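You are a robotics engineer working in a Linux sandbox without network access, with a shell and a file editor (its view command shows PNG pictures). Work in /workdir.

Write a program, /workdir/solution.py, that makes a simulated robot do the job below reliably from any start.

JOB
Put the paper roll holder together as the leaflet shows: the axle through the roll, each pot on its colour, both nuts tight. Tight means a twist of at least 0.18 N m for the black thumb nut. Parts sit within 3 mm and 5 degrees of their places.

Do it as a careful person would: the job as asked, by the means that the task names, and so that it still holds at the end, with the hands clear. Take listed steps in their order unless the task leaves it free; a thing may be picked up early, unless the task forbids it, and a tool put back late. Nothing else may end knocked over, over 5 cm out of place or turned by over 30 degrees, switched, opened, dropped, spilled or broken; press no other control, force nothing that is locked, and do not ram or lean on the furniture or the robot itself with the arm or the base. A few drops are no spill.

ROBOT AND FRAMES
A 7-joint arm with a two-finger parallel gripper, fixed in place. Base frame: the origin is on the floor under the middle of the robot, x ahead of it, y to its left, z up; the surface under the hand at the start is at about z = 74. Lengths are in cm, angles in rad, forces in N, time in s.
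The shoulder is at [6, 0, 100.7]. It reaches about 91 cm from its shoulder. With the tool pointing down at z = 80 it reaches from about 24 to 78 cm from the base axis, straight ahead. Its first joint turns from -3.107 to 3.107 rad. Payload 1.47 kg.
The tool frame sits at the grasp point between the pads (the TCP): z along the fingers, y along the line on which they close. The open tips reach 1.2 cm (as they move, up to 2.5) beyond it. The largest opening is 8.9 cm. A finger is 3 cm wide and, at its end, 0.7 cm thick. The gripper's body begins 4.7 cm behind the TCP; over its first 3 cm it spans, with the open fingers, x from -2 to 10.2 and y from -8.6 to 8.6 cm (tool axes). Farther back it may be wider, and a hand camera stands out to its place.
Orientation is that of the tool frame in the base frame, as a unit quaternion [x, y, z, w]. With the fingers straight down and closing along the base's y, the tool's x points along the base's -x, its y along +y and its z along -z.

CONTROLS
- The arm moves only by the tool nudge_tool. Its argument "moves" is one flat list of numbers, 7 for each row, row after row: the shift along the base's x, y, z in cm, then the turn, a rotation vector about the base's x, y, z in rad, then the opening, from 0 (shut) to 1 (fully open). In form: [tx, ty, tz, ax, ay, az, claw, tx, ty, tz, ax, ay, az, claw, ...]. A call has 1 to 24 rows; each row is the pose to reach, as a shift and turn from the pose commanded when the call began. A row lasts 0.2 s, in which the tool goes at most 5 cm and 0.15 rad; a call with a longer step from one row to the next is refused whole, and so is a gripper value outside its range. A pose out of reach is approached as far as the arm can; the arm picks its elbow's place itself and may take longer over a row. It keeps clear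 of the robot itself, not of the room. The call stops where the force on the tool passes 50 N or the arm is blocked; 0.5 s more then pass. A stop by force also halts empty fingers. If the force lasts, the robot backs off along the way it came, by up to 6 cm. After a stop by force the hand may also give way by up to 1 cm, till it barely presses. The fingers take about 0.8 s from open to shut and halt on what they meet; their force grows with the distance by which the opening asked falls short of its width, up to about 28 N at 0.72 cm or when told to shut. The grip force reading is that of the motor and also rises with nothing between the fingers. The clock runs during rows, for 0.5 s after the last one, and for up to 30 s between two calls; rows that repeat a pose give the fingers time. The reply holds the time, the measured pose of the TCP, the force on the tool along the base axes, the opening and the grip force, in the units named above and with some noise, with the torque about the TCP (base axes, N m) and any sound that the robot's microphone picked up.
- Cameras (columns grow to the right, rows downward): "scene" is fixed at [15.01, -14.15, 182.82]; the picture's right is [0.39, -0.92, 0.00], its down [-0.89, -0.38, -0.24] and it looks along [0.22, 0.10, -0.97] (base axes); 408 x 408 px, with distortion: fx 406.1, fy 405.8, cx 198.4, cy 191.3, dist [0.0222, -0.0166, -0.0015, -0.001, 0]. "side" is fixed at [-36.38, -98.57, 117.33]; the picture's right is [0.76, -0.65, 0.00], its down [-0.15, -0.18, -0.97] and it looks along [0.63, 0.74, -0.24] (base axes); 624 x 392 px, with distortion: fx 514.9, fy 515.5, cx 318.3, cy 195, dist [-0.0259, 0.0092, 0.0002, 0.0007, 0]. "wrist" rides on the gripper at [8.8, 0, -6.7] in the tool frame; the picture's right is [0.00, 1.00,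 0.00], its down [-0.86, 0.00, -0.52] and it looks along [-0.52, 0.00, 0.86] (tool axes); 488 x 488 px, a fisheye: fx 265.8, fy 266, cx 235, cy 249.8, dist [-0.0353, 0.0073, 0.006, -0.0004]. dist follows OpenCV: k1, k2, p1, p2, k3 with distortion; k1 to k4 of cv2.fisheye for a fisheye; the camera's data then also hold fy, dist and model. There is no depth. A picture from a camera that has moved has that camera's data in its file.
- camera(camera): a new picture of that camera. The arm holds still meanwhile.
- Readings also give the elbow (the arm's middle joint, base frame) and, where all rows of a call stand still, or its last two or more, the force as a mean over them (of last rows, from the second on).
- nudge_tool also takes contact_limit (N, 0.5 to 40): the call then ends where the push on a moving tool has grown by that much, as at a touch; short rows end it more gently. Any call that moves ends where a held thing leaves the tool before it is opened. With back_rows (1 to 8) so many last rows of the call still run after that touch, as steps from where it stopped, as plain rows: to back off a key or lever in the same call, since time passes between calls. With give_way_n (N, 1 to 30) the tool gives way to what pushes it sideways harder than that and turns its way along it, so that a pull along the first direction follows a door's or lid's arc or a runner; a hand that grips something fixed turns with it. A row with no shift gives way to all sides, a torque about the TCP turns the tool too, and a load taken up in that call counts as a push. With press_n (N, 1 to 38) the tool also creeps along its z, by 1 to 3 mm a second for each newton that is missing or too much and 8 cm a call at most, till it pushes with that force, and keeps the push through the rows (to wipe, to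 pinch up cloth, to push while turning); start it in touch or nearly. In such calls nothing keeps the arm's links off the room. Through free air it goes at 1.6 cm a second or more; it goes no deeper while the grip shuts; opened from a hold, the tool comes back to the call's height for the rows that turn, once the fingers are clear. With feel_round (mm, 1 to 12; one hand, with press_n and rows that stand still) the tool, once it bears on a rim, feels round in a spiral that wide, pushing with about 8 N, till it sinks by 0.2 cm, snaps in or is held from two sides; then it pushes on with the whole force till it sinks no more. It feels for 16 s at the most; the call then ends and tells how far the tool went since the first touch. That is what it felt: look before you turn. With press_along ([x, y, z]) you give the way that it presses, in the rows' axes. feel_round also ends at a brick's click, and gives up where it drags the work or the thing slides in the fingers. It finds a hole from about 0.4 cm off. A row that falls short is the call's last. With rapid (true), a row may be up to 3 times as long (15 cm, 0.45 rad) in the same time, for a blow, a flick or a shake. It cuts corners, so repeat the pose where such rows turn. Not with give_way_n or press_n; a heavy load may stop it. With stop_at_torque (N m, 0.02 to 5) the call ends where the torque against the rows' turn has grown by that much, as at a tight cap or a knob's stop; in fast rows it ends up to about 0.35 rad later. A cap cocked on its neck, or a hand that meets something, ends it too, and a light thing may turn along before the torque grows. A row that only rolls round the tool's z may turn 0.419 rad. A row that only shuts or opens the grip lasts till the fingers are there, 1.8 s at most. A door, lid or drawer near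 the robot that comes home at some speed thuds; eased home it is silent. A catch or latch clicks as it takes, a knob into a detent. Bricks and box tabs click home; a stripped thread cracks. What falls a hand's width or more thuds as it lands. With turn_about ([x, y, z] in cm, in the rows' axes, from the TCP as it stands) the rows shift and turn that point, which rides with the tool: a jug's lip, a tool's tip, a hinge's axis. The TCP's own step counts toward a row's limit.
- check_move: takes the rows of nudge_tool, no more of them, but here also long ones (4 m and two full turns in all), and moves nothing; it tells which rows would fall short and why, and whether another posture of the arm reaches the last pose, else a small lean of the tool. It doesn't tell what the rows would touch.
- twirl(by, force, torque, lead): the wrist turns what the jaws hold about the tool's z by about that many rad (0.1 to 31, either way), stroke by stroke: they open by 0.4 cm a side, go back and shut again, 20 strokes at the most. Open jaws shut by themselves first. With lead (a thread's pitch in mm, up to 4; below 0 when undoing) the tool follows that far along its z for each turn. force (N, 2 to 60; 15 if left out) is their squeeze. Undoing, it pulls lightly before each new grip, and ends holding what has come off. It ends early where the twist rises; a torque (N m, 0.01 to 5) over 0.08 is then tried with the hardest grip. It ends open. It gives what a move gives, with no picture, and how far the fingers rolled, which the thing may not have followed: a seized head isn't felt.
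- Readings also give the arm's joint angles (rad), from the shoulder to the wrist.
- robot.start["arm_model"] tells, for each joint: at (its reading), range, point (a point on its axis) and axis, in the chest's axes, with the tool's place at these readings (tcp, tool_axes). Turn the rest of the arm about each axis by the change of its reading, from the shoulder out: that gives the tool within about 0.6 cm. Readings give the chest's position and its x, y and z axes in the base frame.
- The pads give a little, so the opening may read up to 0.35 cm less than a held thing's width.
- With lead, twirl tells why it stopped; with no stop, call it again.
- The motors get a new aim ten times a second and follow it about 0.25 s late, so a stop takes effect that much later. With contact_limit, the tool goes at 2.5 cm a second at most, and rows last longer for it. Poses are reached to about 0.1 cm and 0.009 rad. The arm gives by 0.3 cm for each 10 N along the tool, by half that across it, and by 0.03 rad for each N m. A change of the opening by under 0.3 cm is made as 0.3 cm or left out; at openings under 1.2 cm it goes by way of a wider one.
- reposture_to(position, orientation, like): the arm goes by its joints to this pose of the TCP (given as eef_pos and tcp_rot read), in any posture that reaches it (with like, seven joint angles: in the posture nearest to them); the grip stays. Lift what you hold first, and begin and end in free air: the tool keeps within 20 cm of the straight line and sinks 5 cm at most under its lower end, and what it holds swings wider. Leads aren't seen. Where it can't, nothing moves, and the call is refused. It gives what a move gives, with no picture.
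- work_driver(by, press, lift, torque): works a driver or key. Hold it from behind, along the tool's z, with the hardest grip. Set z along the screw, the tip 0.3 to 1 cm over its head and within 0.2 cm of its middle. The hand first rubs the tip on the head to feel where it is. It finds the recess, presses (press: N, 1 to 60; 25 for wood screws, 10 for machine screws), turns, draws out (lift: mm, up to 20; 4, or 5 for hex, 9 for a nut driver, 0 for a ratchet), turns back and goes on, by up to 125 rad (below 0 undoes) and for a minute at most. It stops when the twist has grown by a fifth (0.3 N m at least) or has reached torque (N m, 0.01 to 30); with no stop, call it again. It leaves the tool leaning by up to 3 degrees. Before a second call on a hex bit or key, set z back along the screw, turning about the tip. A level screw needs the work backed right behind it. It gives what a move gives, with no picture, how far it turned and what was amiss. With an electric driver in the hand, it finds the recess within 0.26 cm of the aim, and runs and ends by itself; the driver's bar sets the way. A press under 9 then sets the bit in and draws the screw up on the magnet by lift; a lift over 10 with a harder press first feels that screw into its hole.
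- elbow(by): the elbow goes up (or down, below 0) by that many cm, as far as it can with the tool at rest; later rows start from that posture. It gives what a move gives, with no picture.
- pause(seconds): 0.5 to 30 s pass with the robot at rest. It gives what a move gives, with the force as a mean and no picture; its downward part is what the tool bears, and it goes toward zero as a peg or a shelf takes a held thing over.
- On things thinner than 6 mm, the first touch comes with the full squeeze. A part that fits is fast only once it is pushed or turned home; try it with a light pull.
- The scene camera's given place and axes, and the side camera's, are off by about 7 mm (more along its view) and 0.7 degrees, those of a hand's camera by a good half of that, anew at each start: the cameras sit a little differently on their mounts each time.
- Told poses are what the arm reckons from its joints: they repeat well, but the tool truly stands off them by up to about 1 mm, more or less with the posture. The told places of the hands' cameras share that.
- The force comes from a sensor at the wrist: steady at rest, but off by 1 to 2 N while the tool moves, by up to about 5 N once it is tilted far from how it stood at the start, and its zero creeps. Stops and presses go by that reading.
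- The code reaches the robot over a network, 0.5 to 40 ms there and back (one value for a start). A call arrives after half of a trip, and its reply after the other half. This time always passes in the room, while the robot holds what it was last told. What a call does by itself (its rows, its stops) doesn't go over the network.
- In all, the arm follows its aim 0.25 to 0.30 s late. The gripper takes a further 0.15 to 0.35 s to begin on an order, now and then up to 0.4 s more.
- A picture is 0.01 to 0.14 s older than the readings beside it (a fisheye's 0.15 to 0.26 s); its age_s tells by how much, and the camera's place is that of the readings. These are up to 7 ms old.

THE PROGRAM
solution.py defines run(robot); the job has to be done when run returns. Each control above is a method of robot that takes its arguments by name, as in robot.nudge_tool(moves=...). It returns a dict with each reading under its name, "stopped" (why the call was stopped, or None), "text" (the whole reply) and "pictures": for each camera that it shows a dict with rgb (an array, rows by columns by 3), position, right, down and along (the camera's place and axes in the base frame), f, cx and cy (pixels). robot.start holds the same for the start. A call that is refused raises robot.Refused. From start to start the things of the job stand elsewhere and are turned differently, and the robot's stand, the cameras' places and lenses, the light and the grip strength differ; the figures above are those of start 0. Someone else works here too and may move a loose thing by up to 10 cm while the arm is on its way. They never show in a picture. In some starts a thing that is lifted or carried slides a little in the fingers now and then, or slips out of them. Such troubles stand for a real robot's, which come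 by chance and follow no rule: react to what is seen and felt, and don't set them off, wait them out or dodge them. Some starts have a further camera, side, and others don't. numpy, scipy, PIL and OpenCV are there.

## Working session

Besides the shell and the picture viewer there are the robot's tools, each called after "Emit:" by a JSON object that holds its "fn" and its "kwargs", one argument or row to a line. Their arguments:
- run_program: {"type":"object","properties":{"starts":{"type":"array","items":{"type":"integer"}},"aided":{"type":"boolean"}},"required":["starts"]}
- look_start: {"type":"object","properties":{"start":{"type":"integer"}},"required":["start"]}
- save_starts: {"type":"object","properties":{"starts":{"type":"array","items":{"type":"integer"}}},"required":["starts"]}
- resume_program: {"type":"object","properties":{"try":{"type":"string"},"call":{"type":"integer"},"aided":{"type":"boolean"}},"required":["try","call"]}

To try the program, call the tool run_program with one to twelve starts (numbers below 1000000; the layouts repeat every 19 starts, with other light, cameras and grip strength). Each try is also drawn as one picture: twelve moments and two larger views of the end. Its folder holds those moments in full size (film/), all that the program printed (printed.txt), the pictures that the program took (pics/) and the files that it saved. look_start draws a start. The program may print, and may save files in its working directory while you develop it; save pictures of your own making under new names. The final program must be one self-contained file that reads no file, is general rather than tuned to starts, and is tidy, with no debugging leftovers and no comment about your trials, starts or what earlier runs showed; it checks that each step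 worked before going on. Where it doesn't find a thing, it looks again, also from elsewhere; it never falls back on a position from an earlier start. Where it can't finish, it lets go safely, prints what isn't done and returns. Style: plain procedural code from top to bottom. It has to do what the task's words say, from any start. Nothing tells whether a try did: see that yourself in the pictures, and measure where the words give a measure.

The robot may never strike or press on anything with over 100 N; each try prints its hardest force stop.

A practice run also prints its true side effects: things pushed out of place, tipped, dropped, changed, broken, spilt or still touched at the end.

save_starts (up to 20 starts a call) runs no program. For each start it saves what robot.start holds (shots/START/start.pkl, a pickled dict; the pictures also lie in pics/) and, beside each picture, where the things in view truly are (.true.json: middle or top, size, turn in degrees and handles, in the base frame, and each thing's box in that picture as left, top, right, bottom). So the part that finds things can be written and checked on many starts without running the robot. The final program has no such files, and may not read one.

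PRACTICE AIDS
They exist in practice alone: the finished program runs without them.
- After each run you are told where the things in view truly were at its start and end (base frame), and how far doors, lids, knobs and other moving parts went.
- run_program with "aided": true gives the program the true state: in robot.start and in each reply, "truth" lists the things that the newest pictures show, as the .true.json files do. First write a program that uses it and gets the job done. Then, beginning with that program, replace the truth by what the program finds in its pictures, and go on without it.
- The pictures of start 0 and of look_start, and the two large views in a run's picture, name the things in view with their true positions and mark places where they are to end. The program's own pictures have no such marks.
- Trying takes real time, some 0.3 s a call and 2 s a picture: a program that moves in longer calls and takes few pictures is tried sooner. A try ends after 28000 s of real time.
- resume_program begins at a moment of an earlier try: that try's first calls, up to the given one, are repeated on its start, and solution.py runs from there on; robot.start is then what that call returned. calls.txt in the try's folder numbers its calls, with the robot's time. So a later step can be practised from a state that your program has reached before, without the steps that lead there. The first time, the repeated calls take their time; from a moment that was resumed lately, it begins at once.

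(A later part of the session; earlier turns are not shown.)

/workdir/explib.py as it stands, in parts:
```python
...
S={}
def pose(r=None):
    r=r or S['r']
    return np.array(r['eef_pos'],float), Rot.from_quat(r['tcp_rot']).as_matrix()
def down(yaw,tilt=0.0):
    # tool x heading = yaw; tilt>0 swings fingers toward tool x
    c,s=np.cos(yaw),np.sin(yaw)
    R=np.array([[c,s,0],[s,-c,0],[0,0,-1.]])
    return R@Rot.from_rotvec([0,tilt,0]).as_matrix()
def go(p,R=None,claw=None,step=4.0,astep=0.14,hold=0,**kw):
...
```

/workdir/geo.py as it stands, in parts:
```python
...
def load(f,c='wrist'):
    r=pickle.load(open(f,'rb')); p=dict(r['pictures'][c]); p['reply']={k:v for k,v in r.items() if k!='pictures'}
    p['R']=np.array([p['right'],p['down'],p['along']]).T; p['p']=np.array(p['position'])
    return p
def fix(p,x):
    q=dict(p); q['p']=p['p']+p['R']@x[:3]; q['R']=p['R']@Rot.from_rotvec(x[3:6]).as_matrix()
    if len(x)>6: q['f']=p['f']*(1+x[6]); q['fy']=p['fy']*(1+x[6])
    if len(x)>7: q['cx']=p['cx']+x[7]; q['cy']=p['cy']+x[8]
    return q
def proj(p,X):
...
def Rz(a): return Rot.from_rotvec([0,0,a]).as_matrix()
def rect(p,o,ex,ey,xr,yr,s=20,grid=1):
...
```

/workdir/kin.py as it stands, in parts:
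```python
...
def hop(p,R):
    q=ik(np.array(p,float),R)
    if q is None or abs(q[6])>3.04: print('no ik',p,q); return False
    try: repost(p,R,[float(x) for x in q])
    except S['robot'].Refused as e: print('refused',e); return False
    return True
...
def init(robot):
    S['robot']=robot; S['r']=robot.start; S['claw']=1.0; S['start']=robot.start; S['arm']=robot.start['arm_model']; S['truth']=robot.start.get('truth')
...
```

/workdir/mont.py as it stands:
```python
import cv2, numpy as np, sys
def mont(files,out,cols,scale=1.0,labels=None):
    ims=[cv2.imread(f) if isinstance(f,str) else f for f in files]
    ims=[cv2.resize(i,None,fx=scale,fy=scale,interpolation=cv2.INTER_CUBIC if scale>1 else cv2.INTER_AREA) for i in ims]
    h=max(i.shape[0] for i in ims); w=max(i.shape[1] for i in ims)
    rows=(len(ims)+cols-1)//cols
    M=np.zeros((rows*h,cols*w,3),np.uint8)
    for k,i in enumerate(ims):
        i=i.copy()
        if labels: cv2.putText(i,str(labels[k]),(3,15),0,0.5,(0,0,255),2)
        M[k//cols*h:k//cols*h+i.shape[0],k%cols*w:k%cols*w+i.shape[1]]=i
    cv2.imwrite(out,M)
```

```bash
cd /workdir; ls runs; cat runs/003*/printed.txt
```

```text
002_start0
003_start0
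003_start4
cal0 [37.482  8.901 94.81 ] [37.44, 8.89, 94.86] [0.22, -0.475, 0.051, 2.545, 0.028, 1.072, 2.47] None
cal1 [45.531  8.911 94.81 ] [45.42, 8.89, 94.81] [0.253, -0.201, -0.03, 2.313, -0.01, 1.025, 1.148] None
cal2 [49.109 17.244 97.381] [49.12, 17.21, 97.36] [0.382, -0.023, -0.002, 2.049, -0.002, 1.114, 0.003] None
cal3 [40.772 20.81  94.81 ] [40.79, 20.81, 94.78] [0.503, -0.195, 0.035, 2.307, 0.007, 1.025, -1.141] None
cal4 [34.936 15.267 94.81 ] [34.87, 15.22, 94.87] [0.503, -0.48, -0.016, 2.55, -0.007, 1.066, -2.489] None
cal5 [42.195 12.028 95.81 ] [42.19, 12.12, 95.79] [0.103, -0.218, -0.021, 2.332, 0.473, 1.18, -2.016] None
cal6 [40.505 16.252 95.81 ] [40.47, 16.25, 95.84] [0.634, -0.22, 0.044, 2.332, -0.464, 1.178, 2.004] None
cal7 [38.571 13.028 98.668] [38.54, 13.01, 98.73] [0.374, -0.813, 0.007, 2.834, 0.007, 0.62, 0.002] None
base0 [27.661 14.683 80.669] [27.63, 14.65, 80.68] [0.567, -0.407, 0.035, 2.964, 0.024, 0.588, 0.618] None
base1 [29.441 12.772 80.669] [29.4, 12.74, 80.7] [0.501, -0.387, 0.002, 2.95, -0.012, 0.579, -1.023] None
base2 [26.851  5.806 80.669] [26.87, 5.79, 80.77] [0.269, -0.644, 0.009, 3.107, 0.0, 0.681, 0.305] None
base3 [28.76   7.588 80.669] [28.7, 7.59, 80.73] [0.316, -0.517, 0.005, 3.037, 0.012, 0.621, 1.913] None
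base4 [53.745  6.716 80.669] [53.65, 6.74, 80.71] [0.143, 0.281, -0.003, 2.189, -0.002, 0.67, 1.745] None
base5 [53.556 15.628 80.669] [53.53, 15.54, 80.6] [0.312, 0.333, 0.002, 2.115, 0.012, 0.691, 1.909] None
base6 [41.703 20.049 80.669] [41.7, 20.04, 80.62] [0.504, 0.089, 0.005, 2.463, 0.002, 0.59, -1.026] None
base7 [39.654 14.264 80.669] [39.66, 14.28, 80.68] [0.365, -0.037, 0.037, 2.615, 0.003, 0.567, 0.433] None
servo [ 0.08  0.03 -0.03] [-0.     0.002 -0.001] 76.0
servo [-0.08  0.03 -0.09] [-0.     0.002 -0.001] 76.8
servo [ 0.04 -0.06  0.05] [-0.     0.002 -0.001] 77.5
servo [-0.01  0.07  0.03] [ 0.001 -0.006  0.007] 78.3
servo [ 0.06 -0.04 -0.08] [-0.     0.002 -0.001] 79.0
step [40.06, 13.97, 84.92] [0.989, 0.149, -0.001, 0.0]
step [40.06, 13.97, 84.92] [0.989, 0.149, -0.001, 0.0]
step [40.06, 13.97, 84.92] [0.989, 0.149, -0.001, 0.0]
step [40.06, 13.97, 84.92] [0.989, 0.149, -0.001, 0.0]
step [40.06, 13.97, 84.92] [0.989, 0.149, -0.001, 0.0]
step [40.06, 13.97, 84.92] [0.989, 0.149, -0.001, 0.0]
step [40.14, 13.98, 84.94] [0.989, 0.149, -0.001, 0.0]
[40.13, 13.98, 84.94] [0.989, 0.149, -0.001, 0.0]
rollA [31.029 51.024 82.894] [31.02, 50.97, 82.78] [1.21, 0.452, 0.005, 1.894, -0.499, 0.777, -1.45] None
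rollB [30.447 50.013 84.155] [30.41, 49.96, 84.13] [1.107, 0.428, 0.012, 1.85, -0.009, 0.864, -0.325] None
rollC [49.844 48.714 83.298] [49.82, 48.63, 83.26] [0.841, 0.773, -0.003, 1.312, -0.003, 1.058, 0.962] None
rollD [40.706 47.408 93.582] [40.78, 47.36, 93.63] [0.897, 0.421, 0.051, 1.574, -0.024, 1.148, -0.501] None
rollE [40.877 42.763 98.126] [40.85, 42.71, 98.13] [1.009, 0.162, -0.028, 1.855, -0.314, 1.011, 1.253] None
barA [27.146 39.535 81.621] [27.22, 39.48, 81.62] [1.114, 0.349, 0.009, 2.019, -0.113, 1.063, 2.885] None
barB [31.298 38.901 82.865] [31.25, 38.87, 82.81] [1.093, 0.148, -0.017, 2.339, -0.501, 0.6, -1.539] None
152.81210327148438
cal0 [26.396 35.587 94.81 ] [26.37, 35.53, 94.84] [1.056, -0.182, -0.003, 2.293, -0.005, 1.025, 2.519] None
cal1 [32.259 41.101 94.81 ] [32.28, 41.12, 94.83] [1.033, 0.08, -0.031, 2.002, 0.0, 1.061, 1.168] None
cal2 [29.167 49.626 97.381] [29.19, 49.52, 97.36] [1.096, 0.25, 0.042, 1.71, -0.012, 1.176, 0.01] None
cal3 [20.646 46.522 94.81 ] [20.66, 46.49, 94.86] [1.161, 0.077, 0.108, 2.004, -0.01, 1.061, -1.161] None
cal4 [20.183 38.487 94.81 ] [20.18, 38.47, 94.79] [1.215, -0.171, 0.003, 2.283, 0.0, 1.037, -2.52] None
cal5 [27.693 41.091 95.81 ] [27.68, 41.06, 95.83] [1.025, 0.042, -0.141, 2.053, 0.485, 1.178, -1.969] None
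cal6 [23.57  43.016 95.81 ] [23.51, 43.06, 95.86] [1.293, 0.047, 0.094, 2.046, -0.489, 1.185, 1.977] None
cal7 [24.366 39.341 98.668] [24.38, 39.26, 98.67] [1.115, -0.445, 0.019, 2.609, 0.014, 0.476, -0.007] None
5.0
```

```bash
cd /workdir; grep -ho '{"name": "paper roll holder leaflet[^}]*}' shots/*/pics/*.true.json | cut -c1-150 | sort -u | head -4; python3 - <<'E'
from geo import *
from mont import *
D='runs/003_start4/'
ims=[]
for n in ['hand0','hand1','hand2','hand3']:
    p=load(D+n+'.pkl','side'); r=p['reply']; T=Rot.from_quat(r['tcp_rot']).as_matrix()
    ex=T[:,1] if n in('hand0','hand3') else T[:,0]
    ims.append(rect(p,r['eef_pos'],ex,-T[:,2],(-13,13),(-4,28),17,2))
mont(ims,'v/a.png',4)
D='runs/003_start0/'
ns='rollA rollB rollC rollD barA barB'.split()
mont([load(D+n+'.pkl')['rgb'][:430,:,::-1] for n in ns],'v/b.png',3,1.2,ns)
E
```

```text
{"name": "paper roll holder leaflet", "centre": [52.4, 59.6, 87.3], "size": [42.0, 19.3, 26.5], "yaw": -43.0, "tilt": 0, "foot_top_z": [74.0, 100.5], 
{"name": "paper roll holder leaflet", "centre": [52.8, 60.3, 87.3], "size": [42.0, 19.3, 26.5], "yaw": -45.0, "tilt": 0, "foot_top_z": [74.0, 100.5], 
{"name": "paper roll holder leaflet", "centre": [70.2, 10.1, 87.3], "size": [42.0, 19.3, 26.5], "yaw": -93.0, "tilt": 0, "foot_top_z": [74.0, 100.5], 
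{"name": "paper roll holder leaflet", "centre": [75.0, 1.9, 87.3], "size": [42.0, 19.3, 26.5], "yaw": -90.0, "tilt": 0, "foot_top_z": [74.0, 100.5], "
```

View /workdir/v/a.png

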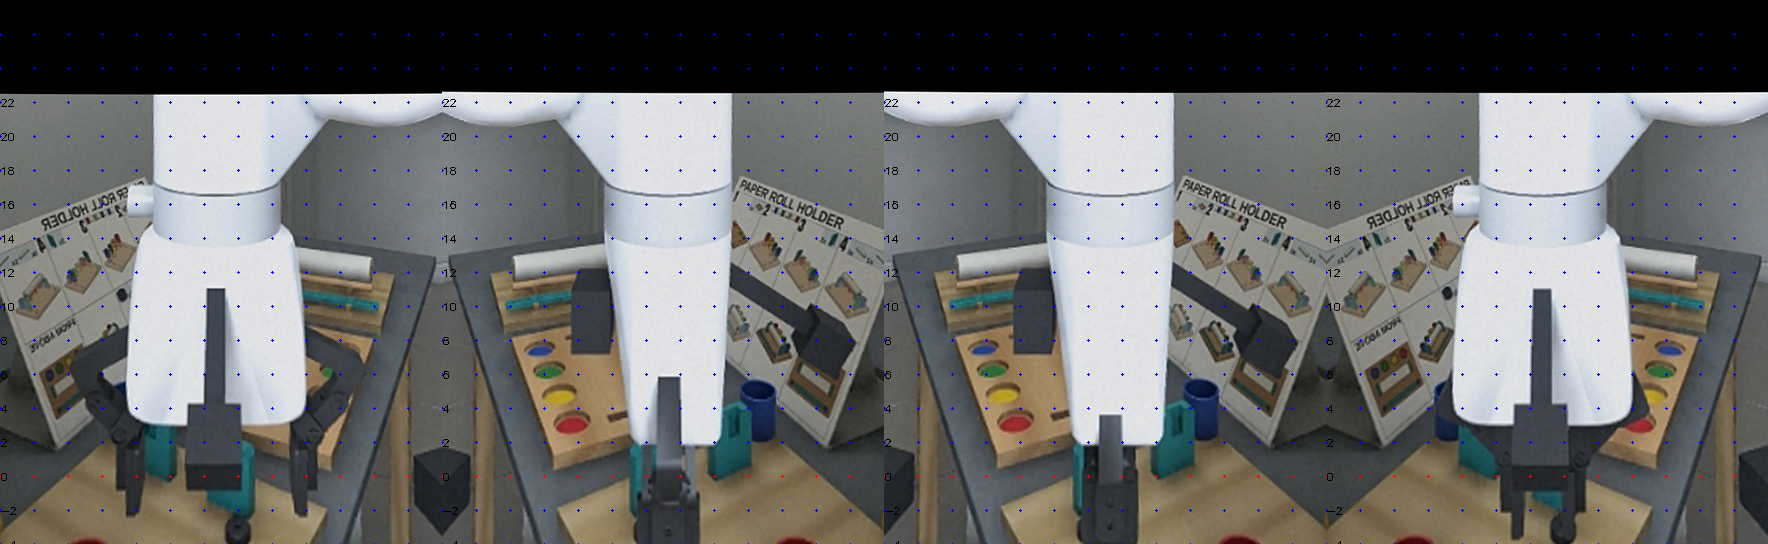

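View /workdir/v/b.png

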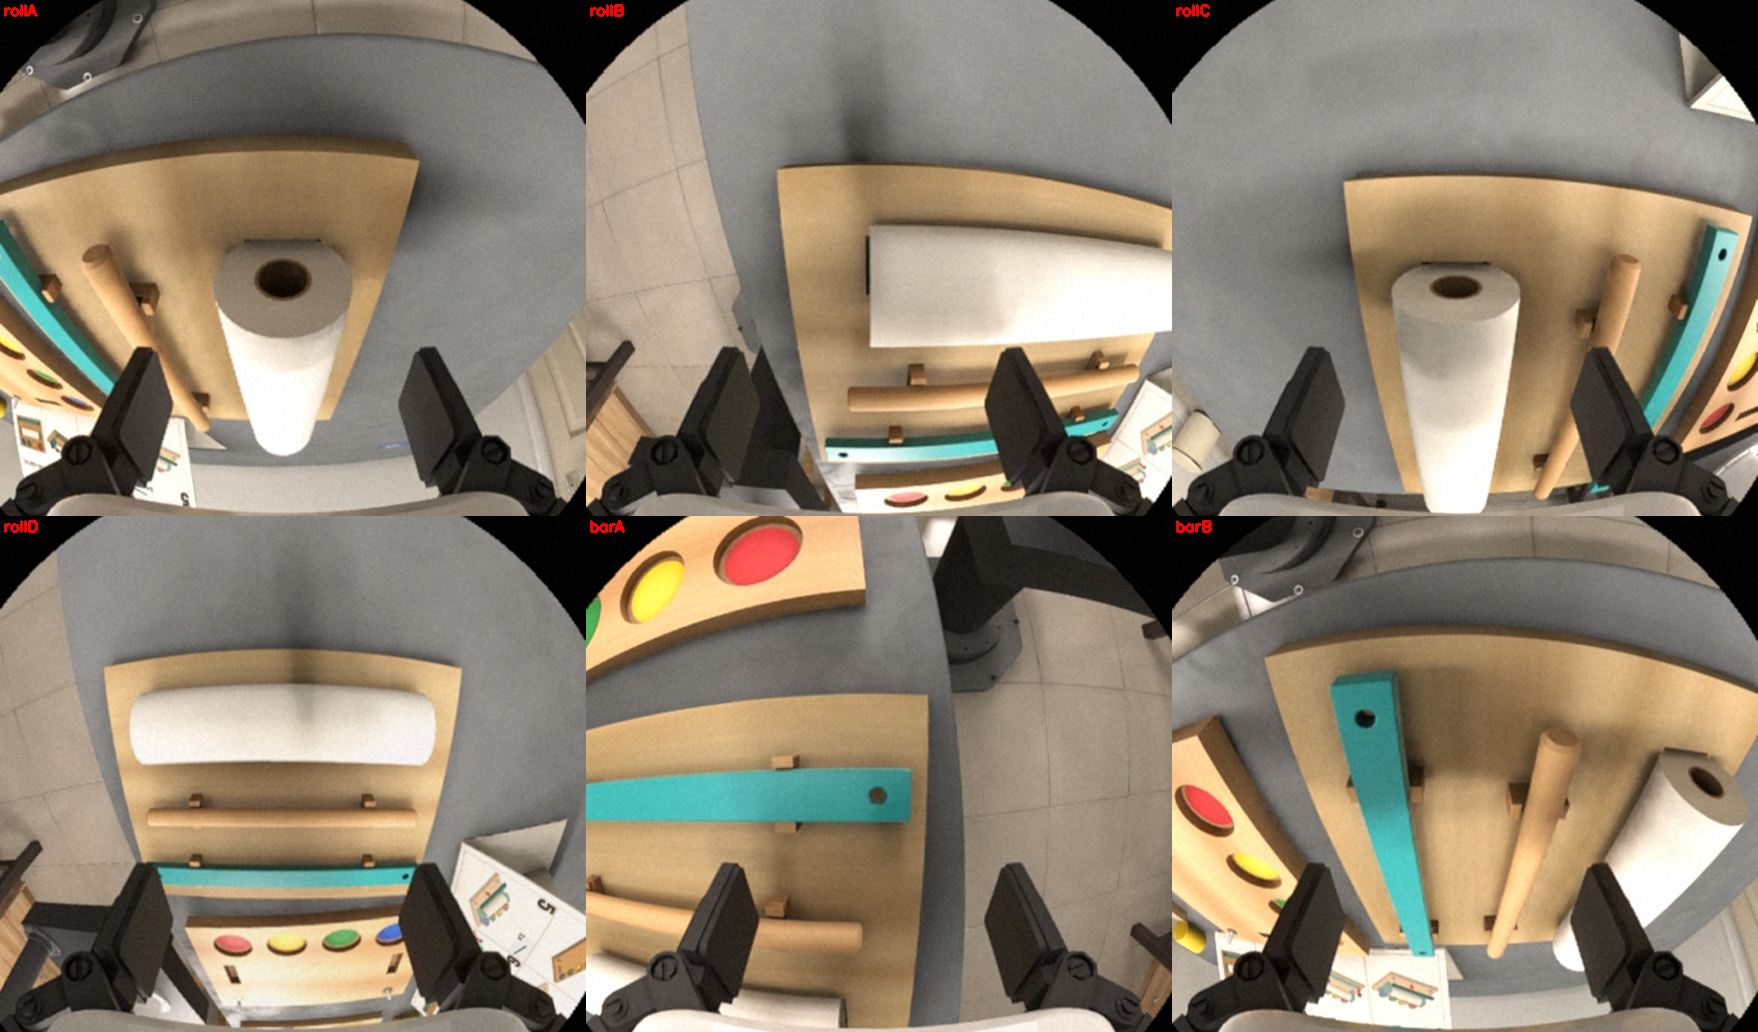

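```bash
cd /workdir; cat > meas.py <<'E'
from geo import *
from scipy.optimize import least_squares
from scipy.ndimage import map_coordinates
def circ(c,r,n=48,u=(1,0,0),v=(0,1,0)):
    a=np.linspace(0,2*np.pi,n,endpoint=False); u=np.array(u,float); v=np.array(v,float)
    return np.array(c)+r*(np.cos(a)[:,None]*u+np.sin(a)[:,None]*v), -np.sin(a)[:,None]*u+np.cos(a)[:,None]*v
def seg(a,b,n=12):
    a=np.array(a,float);b=np.array(b,float); t=(np.arange(n)+.7)/(n+.4)
    return a+t[:,None]*(b-a), np.tile((b-a)/np.linalg.norm(b-a),(n,1))
def rectangle(cx,cy,z,w,l,n=12):
    P=[(cx-w/2,cy-l/2,z),(cx+w/2,cy-l/2,z),(cx+w/2,cy+l/2,z),(cx-w/2,cy+l/2,z)]
    return [seg(P[i],P[(i+1)%4],n) for i in range(4)]
def cat(L): return np.vstack([l[0] for l in L]),np.vstack([l[1] for l in L])
def usable(p,uv):
    if 'm' not in p:
        m=np.zeros((488,488),np.uint8); cv2.circle(m,(235,250),255,1,-1); m[:4]=0;m[:,:4]=0;m[:,-4:]=0; m[400:]=0
        d=(cv2.GaussianBlur(p['rgb'].max(2),(0,0),2)<75); d[:275]=0
        n,l,st,_=cv2.connectedComponentsWithStats(d.astype(np.uint8)); big=np.isin(l,[i for i in range(1,n) if st[i,4]>1500])
        m[cv2.dilate(big.astype(np.uint8),np.ones((11,11)))>0]=0; p['m']=m
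    i=np.clip(np.round(uv).astype(int),0,487); return p['m'][i[:,1],i[:,0]]>0
def findedge(p,X,T,reach):
    uv=proj(p,X); t=proj(p,X+0.01*T)-uv; t/=np.linalg.norm(t,axis=1,keepdims=True)+1e-12; n=np.stack([t[:,1],-t[:,0]],1)
    s=np.arange(-reach-1,reach+1.01,.25); im=cv2.GaussianBlur(p['rgb'].astype(np.float32),(0,0),0.6)
    prof=0
    for o in(-1,0,1):
        g=(uv[:,None]+s[None,:,None]*n[:,None]+o*t[:,None]).astype(np.float32); prof=prof+cv2.remap(im,g[...,0],g[...,1],cv2.INTER_CUBIC)/3
    G=np.linalg.norm(prof[:,6:]-prof[:,:-6],axis=2); ss=s[3:-3]
    pk=np.zeros_like(G); pk[:,1:-1]=G[:,1:-1]*(G[:,1:-1]>=G[:,:-2])*(G[:,1:-1]>=G[:,2:])
    k=np.argmax(pk*np.exp(-(ss/reach)**2),1); k=np.clip(k,1,len(ss)-2); i=np.arange(len(k))
    a,b,c=G[i,k-1],G[i,k],G[i,k+1]; off=ss[k]+.25*np.clip(.5*(a-c)/(a-2*b+c-1e-9),-1,1)
    ok=(pk[i,k]>12)&usable(p,uv)
    return uv+off[:,None]*n,n,ok
def solve(views,model,P,free,reaches,cal=None,perview=0.04,calfree=0,quiet=False):
    cal=np.zeros(9) if cal is None else cal.copy(); dv=np.zeros((len(views),3))
    def cam(k,cal,dv):
        q=fix(views[k],cal); q['p']=q['p']+dv[k]; return q
    for reach in reaches:
        obs=[]
        for k in range(len(views)):
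            usable(views[k],np.zeros((1,2))); q=cam(k,cal,dv); X,T,vis=model(P,q['p']); uv,n,ok=findedge(q,X,T,reach); obs.append((uv,n,ok&vis))
        def unpack(x):
            Q=dict(P); Q.update(zip(free,x)); c=cal.copy(); c[:calfree]=x[len(free):len(free)+calfree]
            return Q,c,x[len(free)+calfree:].reshape(-1,3)
        def res(x):
            Q,c,d=unpack(x); out=[]
            for k,(uv,n,ok) in enumerate(obs):
                q=cam(k,c,d); X=model(Q,q['p'])[0]; r=((proj(q,X[ok])-uv[ok])*n[ok]).sum(1); sc=max(.3,reach/4)
                out.append(np.sign(r)*sc*np.sqrt(np.log1p((r/sc)**2)))
            return np.concatenate(out+[d.ravel()/perview])
        o=least_squares(res,np.r_[[P[f] for f in free],cal[:calfree],dv.ravel()],max_nfev=5,x_scale='jac'); P,cal,dv=unpack(o.x)
    if not quiet: print('med',np.median(np.abs(o.fun)),'n',len(o.fun),{f:round(float(P[f]),3) for f in free}); print('cal',cal, 'dv rms',dv.std(0))
    return P,cal,dv,[cam(k,cal,dv) for k in range(len(views))]
def draw(q,model,P,s=3,pad=15):
    X,T,vis=model(P,q['p']); uv=proj(q,X[vis]); uv=uv[usable(q,uv)]
    x0,y0=np.maximum(uv.min(0)-pad,0).astype(int); x1,y1=(uv.max(0)+pad).astype(int)
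    im=cv2.resize(q['rgb'][y0:y1,x0:x1,::-1],None,fx=s,fy=s,interpolation=cv2.INTER_CUBIC)
    for u in ((uv-[x0,y0]+.5)*s-.5): cv2.circle(im,(int(round(u[0])),int(round(u[1]))),1,(255,0,255),-1)
    return im
def basemodel(P,cp):
    R=Rz(P['yaw']); o=np.array([P['x'],P['y'],P['z']]); c=(cp-o)@R
    L=rectangle(0,0,0,P['L'],P['W'],30); vis=[np.ones(120,bool)]
    for x in(-P['a2'],-P['a1'],P['a1'],P['a2']):
        L.append(circ((x,P['py'],0),P['rr'])); vis.append(np.ones(48,bool))
        d=circ((x,P['py'],-P['dd']),P['dr']); L.append(d); h=d[0]+(c-d[0])*P['dd']/(c[2]+P['dd'])
        vis.append(np.hypot(h[:,0]-x,h[:,1]-P['py'])<P['rr']-.15)
    for s in(-1,1):
        L+=rectangle(s*P['sx'],P['sy'],0,P['sw'],P['sl']); vis.append(np.ones(48,bool))
        L.append(circ((s*P['tx'],P['ty'],P['wz']),P['wr'],24)); vis.append(np.ones(24,bool))
    X,T=cat(L); return X@R.T+o,T@R.T,np.concatenate(vis)
E
cat > m1.py <<'E'
from meas import *
from mont import *
for D,x,y,yaw,ns,c0 in [('runs/003_start0/',41.5,14.2,-2,['cal%d'%i for i in range(8)]+['base%d'%i for i in range(8)],[0.45,-.2,0,0,0,0]),('runs/003_start4/',25.7,42.2,133,['cal%d'%i for i in range(8)],[0]*6)]:
    V=[load(D+n+'.pkl') for n in ns]
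    P=dict(x=x,y=y,z=75.8,yaw=np.radians(yaw),L=32,W=23,a1=3.55,a2=10.65,py=7.7,rr=2.62,dd=.6,dr=2.2,sx=12,sy=0,sw=1.68,sl=5.68,tx=12.5,ty=-8.9,wz=.1,wr=.9)
    P,cal,dv,C=solve(V[:8],basemodel,P,['x','y','z','yaw'],[10,8,6,4,3],calfree=6,perview=.01,cal=np.r_[c0,0,0,0.])
    free=[k for k in P if k not in 'LW']
    P,cal,dv,C=solve(V,basemodel,P,free,[3,2,1.5],cal=cal,calfree=6)
    P2,cal2,dv2,C2=solve(V,basemodel,P,free,[1.5,1.5],cal=cal,calfree=9); print(dv2.T)
    pickle.dump((P,cal),open(D+'cal.pkl','wb'))
    if len(ns)>8: mont([draw(C[k],basemodel,P,2) for k in(2,8)],'v/a.png',2)
E
time python3 m1.py
```

```text
med 0.480238622296684 n 4882 {'x': 41.482, 'y': 14.182, 'z': 76.266, 'yaw': -0.062}
cal [ 0.156  0.612  0.215  0.003 -0.009  0.015  0.     0.     0.   ] dv rms [0.009 0.01  0.01 ]
med 0.1798706739934246 n 6629 {'x': 41.484, 'y': 14.212, 'z': 76.295, 'yaw': -0.042, 'a1': 3.494, 'a2': 10.491, 'py': 7.589, 'rr': 2.544, 'dd': 0.711, 'dr': 2.174, 'sx': 11.983, 'sy': -0.006, 'sw': 1.625, 'sl': 5.605, 'tx': 12.584, 'ty': -8.775, 'wz': 0.085, 'wr': 0.914}
cal [-0.076  0.661  0.292  0.005 -0.001 -0.004  0.     0.     0.   ] dv rms [0.026 0.035 0.031]
med 0.15743954060183096 n 6863 {'x': 41.494, 'y': 14.207, 'z': 76.26, 'yaw': -0.039, 'a1': 3.499, 'a2': 10.488, 'py': 7.587, 'rr': 2.546, 'dd': 0.884, 'dr': 2.19, 'sx': 11.984, 'sy': -0.001, 'sw': 1.629, 'sl': 5.619, 'tx': 12.589, 'ty': -8.779, 'wz': 0.069, 'wr': 0.917}
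cal [-0.143  0.626  0.277  0.001  0.    -0.006  0.002 -0.151  0.743] dv rms [0.026 0.018 0.03 ]
[[-0.036 -0.01  -0.001  0.021  0.043 -0.015  0.031 -0.011  0.034 -0.052  0.004 -0.019 -0.015  0.035 -0.005 -0.004]
 [ 0.004 -0.03  -0.021 -0.014  0.043 -0.019  0.007  0.028  0.    -0.013  0.011 -0.003  0.006  0.004  0.005 -0.007]
 [-0.011 -0.02   0.     0.023  0.083 -0.001  0.01   0.019 -0.028 -0.037 -0.034 -0.018 -0.011  0.009 -0.025  0.042]]
med 0.4502448724797339 n 4880 {'x': 25.678, 'y': 42.141, 'z': 76.299, 'yaw': 2.325}
cal [ 0.134 -0.045 -1.299 -0.003  0.008 -0.005  0.     0.     0.   ] dv rms [0.008 0.007 0.006]
med 0.11781273826013393 n 4604 {'x': 25.654, 'y': 42.136, 'z': 76.295, 'yaw': 2.325, 'a1': 3.496, 'a2': 10.496, 'py': 7.582, 'rr': 2.544, 'dd': 0.902, 'dr': 2.185, 'sx': 11.99, 'sy': -0.007, 'sw': 1.617, 'sl': 5.624, 'tx': 12.589, 'ty': -8.786, 'wz': 0.059, 'wr': 0.923}
cal [ 0.123 -0.062 -1.192 -0.003  0.008 -0.005  0.     0.     0.   ] dv rms [0.021 0.014 0.019]
med 0.11859308941974286 n 4585 {'x': 25.654, 'y': 42.136, 'z': 76.288, 'yaw': 2.325, 'a1': 3.496, 'a2': 10.496, 'py': 7.583, 'rr': 2.544, 'dd': 0.904, 'dr': 2.185, 'sx': 11.99, 'sy': -0.008, 'sw': 1.617, 'sl': 5.625, 'tx': 12.59, 'ty': -8.787, 'wz': 0.06, 'wr': 0.924}
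cal [ 0.121 -0.069 -1.23  -0.004  0.008 -0.005  0.001 -0.037  0.135] dv rms [0.021 0.014 0.019]
[[-0.017 -0.011 -0.019 -0.028  0.017  0.027 -0.002  0.033]
 [ 0.     0.019 -0.006  0.013 -0.029  0.008 -0.008  0.004]
 [ 0.013 -0.045  0.     0.028  0.007  0.002  0.001 -0.007]]
real	1m8.154s
user	1m18.241s
sys	0m1.060s
```

```bash
cd /workdir; cat > m2.py <<'E'
from meas import *
from mont import *
P,cal=pickle.load(open('runs/003_start0/cal.pkl','rb')); cal=np.r_[-0.143,0.626,0.277,0.001,0,-0.006,0.002,-0.151,0.743]
A='runs/002_start0/';B='runs/003_start0/'
L=lambda f: fix(load(f+'.pkl'),cal)
R=Rz(np.radians(-91)); c=np.array([35,-14.5,0]); Z=np.array([0,0,1.])
b=L(A+'cheekB'); a=L(A+'cheekA')
ims=[rect(b,c+0.8*R[:,0]+75*Z,R[:,1],Z,(-4,4),(0,9),50,.5),rect(b,c+83.2*Z,R[:,1],-R[:,0],(-4,4),(-5,4),50,.5),rect(a,c-0.8*R[:,0]+75*Z,R[:,1],Z,(-4,4),(0,9),50,.5),rect(a,c+83.2*Z,R[:,1],R[:,0],(-4,4),(-5,4),50,.5)]
R=Rz(np.radians(-7.3))
ims+=[rect(L(B+'rollA'),np.array([41,49.8,78])-10.5*R[:,0],R[:,1],Z,(-4,4),(-4.5,4.5),50,.5),rect(L(B+'barA'),np.array([39.2,34.7,77.6])-12.6*R[:,0],R[:,0],R[:,1],(-2,6),(-4.5,4.5),50,.5)]
R=Rz(P['yaw']); s=np.array([P['x'],P['y'],76.3])+R@[-12.6,-8.8,0]
ims+=[rect(L(B+'base2'),s,R[:,1],Z,(-2,2),(-1.5,3),100,.5),rect(L(A+'nutB'),[40.8,-38.8,75.3],[1,0,0],[0,1,0],(-2,2),(-2,2.5),100,.5)]
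for i in ims:
    i[:14]=cv2.addWeighted(i[:14],.0,i[:14],0,255) 
mont(ims,'v/a.png',4)
E
python3 m2.py
```

```text
(no output)
```

View /workdir/v/a.png

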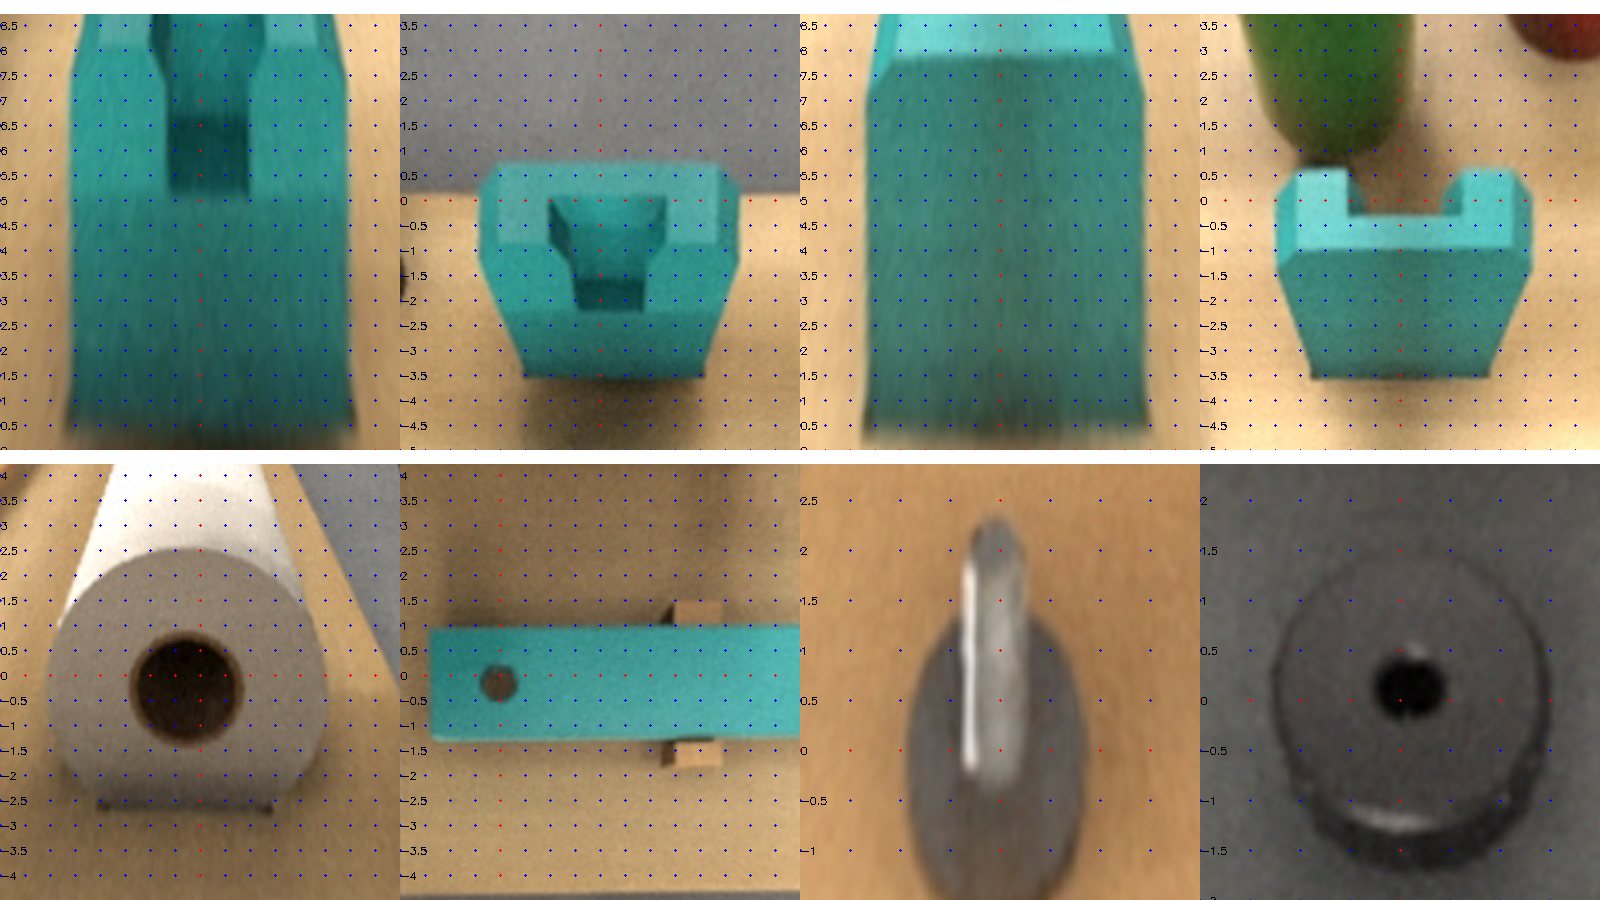

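```bash
cd /workdir; cat > m3.py <<'E'
from meas import *
from mont import *
cal=np.r_[-0.143,0.626,0.277,0.001,0,-0.006,0.002,-0.151,0.743]
A='runs/002_start0/';B='runs/003_start0/'
L=lambda f: load(f+'.pkl')
def place(P,cp,f):
    R=Rz(P['yaw']); o=np.array([P['x'],P['y'],P['z']]); c=(cp-o)@R
    Ls=f(c); X,T=cat([l for l,v in Ls]); return X@R.T+o,T@R.T,np.concatenate([np.ones(len(l[0]),bool)&v for l,v in Ls])
def cheek(P,cp):
    def f(c):
        t,w,tw,ch,sw,fw,fh,sd,sz=[P[k] for k in 't w tw ch sw fw fh sd sz'.split()]; o=[]
        top=[(-t,-tw),(-t,tw),(t,tw),(t,fw),(t-sd,fw),(t-sd,-fw),(t,-fw),(t,-tw)]
        for i in range(8): o.append((seg(top[i]+(0,),top[(i+1)%8]+(0,),8),True))
        for sx in(-1,1):
            for sy in(-1,1):
                v=(c[0]*sx>t) or (c[1]*sy>w)
                o.append((seg((sx*t,sy*w,-ch),(sx*t,sy*w,-6.5),20),v)); o.append((seg((sx*t,sy*w,-ch),(sx*t,sy*tw,0),5),True))
        for sy in(-1,1):
            o.append((seg((-t,sy*w,-ch),(t,sy*w,-ch),8),True))
            o.append((seg((t,sy*sw,-fh),(t,sy*sw,-sz),10),c[0]>t)); o.append((seg((t,sy*sw,-fh),(t,sy*fw,0),5),c[0]>t))
        o.append((seg((t,-sw,-sz),(t,sw,-sz),10),c[0]>t)); o.append((seg((t-sd,-sw,-sz),(t-sd,sw,-sz),10),c[0]>t))
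        return o
    return place(P,cp,f)
P=dict(x=35.1,y=-14.55,z=83.2,yaw=np.radians(-91),t=.8,w=2.8,tw=2.2,ch=.8,sw=.85,fw=1.15,fh=.8,sd=.9,sz=3.2)
V=[L(A+n) for n in('cheekA','cheekB','nutA')]
P,_,dv,C=solve(V,cheek,P,['x','y','z','yaw'],[5,4,3],cal=cal,perview=.1,quiet=True)
P,_,dv,C=solve(V,cheek,P,list(P),[3,2,1.5],cal=cal,perview=.1); print(dv)
ims=[draw(c,cheek,P,4) for c in C]
def cyl(c,r,h,n=40):
    o=[]; d=np.hypot(c[1],c[2]); a=np.arctan2(c[2],c[1]); b=np.arccos(r/d)
    for s in(-1,1):
        y,z=r*np.cos(a+s*b),r*np.sin(a+s*b); o.append((seg((-h,y,z),(h,y,z),n),True))
        e=circ((s*h,0,0),r,40,(0,1,0),(0,0,1)); o.append((e,(e[0][:,2]>-.7*r)&((c[0]*s>h)|(e[0][:,1]*c[1]+e[0][:,2]*c[2]>r*r))))
    return o
def roll(P,cp):
    return place(P,cp,lambda c: cyl(c,P['r'],P['h'])+[(circ((s*P['h'],0,0),P[k],40,(0,1,0),(0,0,1)),c[0]*s>P['h']+2) for s in(-1,1) for k in('ri','ro')])
P=dict(x=41,y=49.75,z=78,yaw=np.radians(-6.7),r=2.8,h=10.5,ri=1.0,ro=1.15)
V=[L(B+n) for n in'rollA rollB rollC rollD rollE barB'.split()]
P,_,dv,C=solve(V,roll,P,['x','y','z','yaw'],[5,4,3],cal=cal,quiet=True)
P,_,dv,C=solve(V,roll,P,list(P),[2,1.5,1.2],cal=cal); ims.append(draw(C[0],roll,P,2))
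def axle(P,cp): return place(P,cp,lambda c: cyl(c,P['r'],P['h']))
P=dict(x=40,y=41.7,z=77.6,yaw=np.radians(-6.7),r=.8,h=11.9)
P,_,dv,C=solve(V+[L(B+'barA')],axle,P,list(P),[4,3,2,1.5],cal=cal)
def bar(P,cp): return place(P,cp,lambda c: [(s,True) for s in rectangle(0,0,0,2*P['h'],2*P['w'],40)]+[(circ((s*P['hx'],0,0),P['hr'],30),True) for s in(-1,1)])
P=dict(x=39.2,y=34.7,z=77.6,yaw=np.radians(-6.7),w=1.1,h=14,hx=12.6,hr=.36)
P,_,dv,C=solve(V+[L(B+'barA')],bar,P,list(P),[4,3,2,1.5],cal=cal)
def brd(P,cp): return place(P,cp,lambda c: [(s,True) for s in rectangle(0,0,0,2*P['h'],2*P['w'],40)])
P=dict(x=40.1,y=42.7,z=75.8,yaw=np.radians(-6.7),w=12.5,h=15)
P,_,dv,C=solve(V+[L(B+'barA')],brd,P,list(P),[4,3,2,1.5],cal=cal)
def stud(P,cp):
    def f(c):
        a=np.arctan2(c[1],c[0]); r=P['r']; o=[(circ((0,0,0),P['wr'],40),True)]
        for s in(-1,1): o.append((seg((r*np.cos(a+s*1.53),r*np.sin(a+s*1.53),.2),(r*np.cos(a+s*1.53),r*np.sin(a+s*1.53),P['h']-.25),20),True))
        e=circ((0,0,P['h']),P['tr'],24); o.append((e,e[0][:,0]*c[0]+e[0][:,1]*c[1]<0)); return o
    return place(P,cp,f)
R=Rz(-.039); s=np.array([41.494,14.207,76.33])+R@[-12.6,-8.8,0]
P=dict(x=s[0],y=s[1],z=s[2],yaw=0,r=.3,wr=.9,h=2,tr=.23)
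P,_,dv,C=solve([L(B+'base%d'%i) for i in(0,2,3,7)],stud,P,[k for k in P if k!='yaw'],[2,1.5,1.5],cal=cal); ims+=[draw(C[k],stud,P,6) for k in(1,2)]
mont(ims,'v/a.png',3)
E
python3 m3.py | grep -v '^cal'
```

```text
med 0.1452434782952059 n 461 {'x': 35.11, 'y': -14.468, 'z': 83.013, 'yaw': -1.595, 't': 0.805, 'w': 2.787, 'tw': 2.205, 'ch': 0.802, 'sw': 0.831, 'fw': 1.189, 'fh': 0.85, 'sd': 0.943, 'sz': 3.245}
[[ 0.011  0.033  0.089]
 [-0.049  0.002 -0.058]
 [ 0.038 -0.035 -0.031]]
med 0.18756730962157395 n 810 {'x': 40.912, 'y': 49.755, 'z': 77.974, 'yaw': -0.116, 'r': 2.809, 'h': 10.509, 'ri': 1.076, 'ro': 1.085}
med 0.2506369600140135 n 619 {'x': 39.924, 'y': 41.65, 'z': 77.612, 'yaw': -0.115, 'r': 0.79, 'h': 11.796}
med 0.20048945086823788 n 1011 {'x': 39.168, 'y': 34.688, 'z': 77.6, 'yaw': -0.116, 'w': 1.08, 'h': 13.933, 'hx': 12.571, 'hr': 0.356}
med 0.16583792132931435 n 788 {'x': 40.08, 'y': 42.6, 'z': 75.778, 'yaw': -0.116, 'w': 12.486, 'h': 14.993}
med 0.19592126357733464 n 311 {'x': 28.579, 'y': 5.911, 'z': 76.402, 'r': 0.296, 'wr': 0.929, 'h': 1.91, 'tr': 0.251}
```

View /workdir/v/a.png

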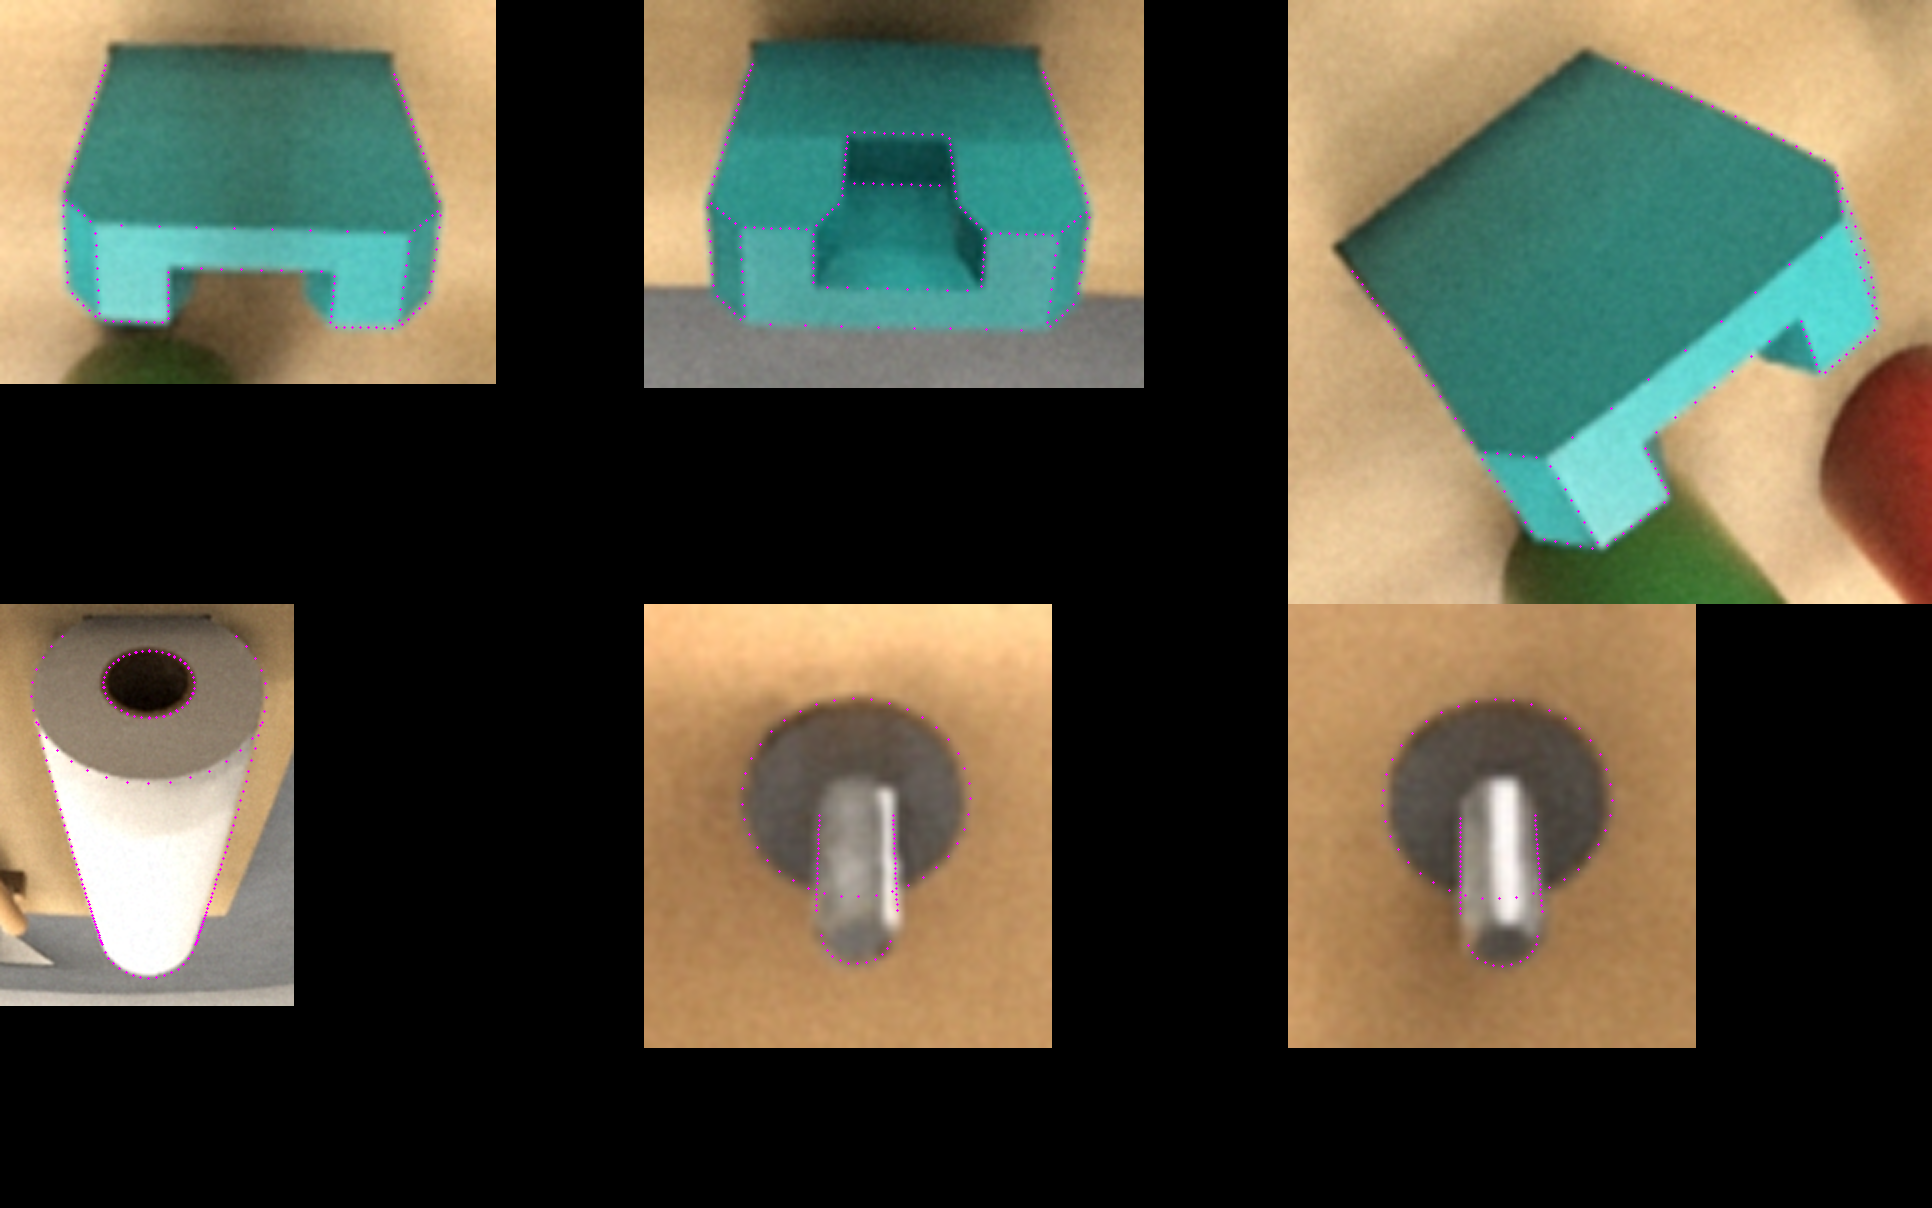

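```bash
cd /workdir; python3 - <<'E'
from geo import *
from mont import *
ims=[]
for s in [1,4,5,10,11,14,17,18]:
    p=load(f'shots/{s}/start.pkl','scene')
    ims.append(rect(p,[0,0,74],[1,0,0],[0,1,0],(-40,25),(-32,32),6,5))
mont(ims,'v/a.png',4)
E
cat > e3.py <<'E'
def run(robot):
    init(robot)
    p0,R0=pose(); go([p0[0],p0[1],105])
    for tgt,R in [(np.array([40,14,85.]),down(0.3)),(np.array([30,40,86.]),down(2.0))]:
        hop(tgt+[0,0,5],R); r=S['r']; print('hop',np.array(r['eef_pos'])-tgt)
        C=np.array([0,0,5.])
        def mv(*Ds,n=1,**kw):
            nonlocal C
            rows=[]; a=C
            for D in Ds:
                D=np.array(D,float)
                for i in range(1,n+1): rows+=list(a+(D-a)*i/n-C)+[0,0,0,1]
                a=D
            r=robot.nudge_tool(moves=[float(x) for x in rows],**kw); C=a; S['r']=r
            print(Ds,n,'err',np.array(r['eef_pos'])-tgt-C,Rot.from_matrix(pose()[1]@R.T).as_rotvec(),r['joint angles'])
        mv([0,0,0],n=2)
        for k in range(3): mv([0,0,1],[0,0,0])
        for k in range(2): mv([0,0,1],[0,0,0],n=8)
        for k in range(2): mv([0,0,1],[0.03,0,0])
        for k in range(2): mv([0,0,1],[0.06,0,0])
        for k in range(2): mv([0,0,1],[0.0,0.04,0])
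        for d in ([1,0,0],[-1,0,0],[0,1,0],[0,-1,0],[0,0,-1],[0,0,4],[0,0,.3]): mv(d,[0,0,0])
        for z in (-.3,-.6,-.9,-1.2): mv([0,0,z])
        mv([0,0,-2],n=4,contact_limit=5)
        mv([0,0,-2],[0,0,-2],[0,0,-2])
        go(tgt+[0,0,10])
E
cat explib.py kin.py e3.py > solution.py
```

```text
(no output)
```

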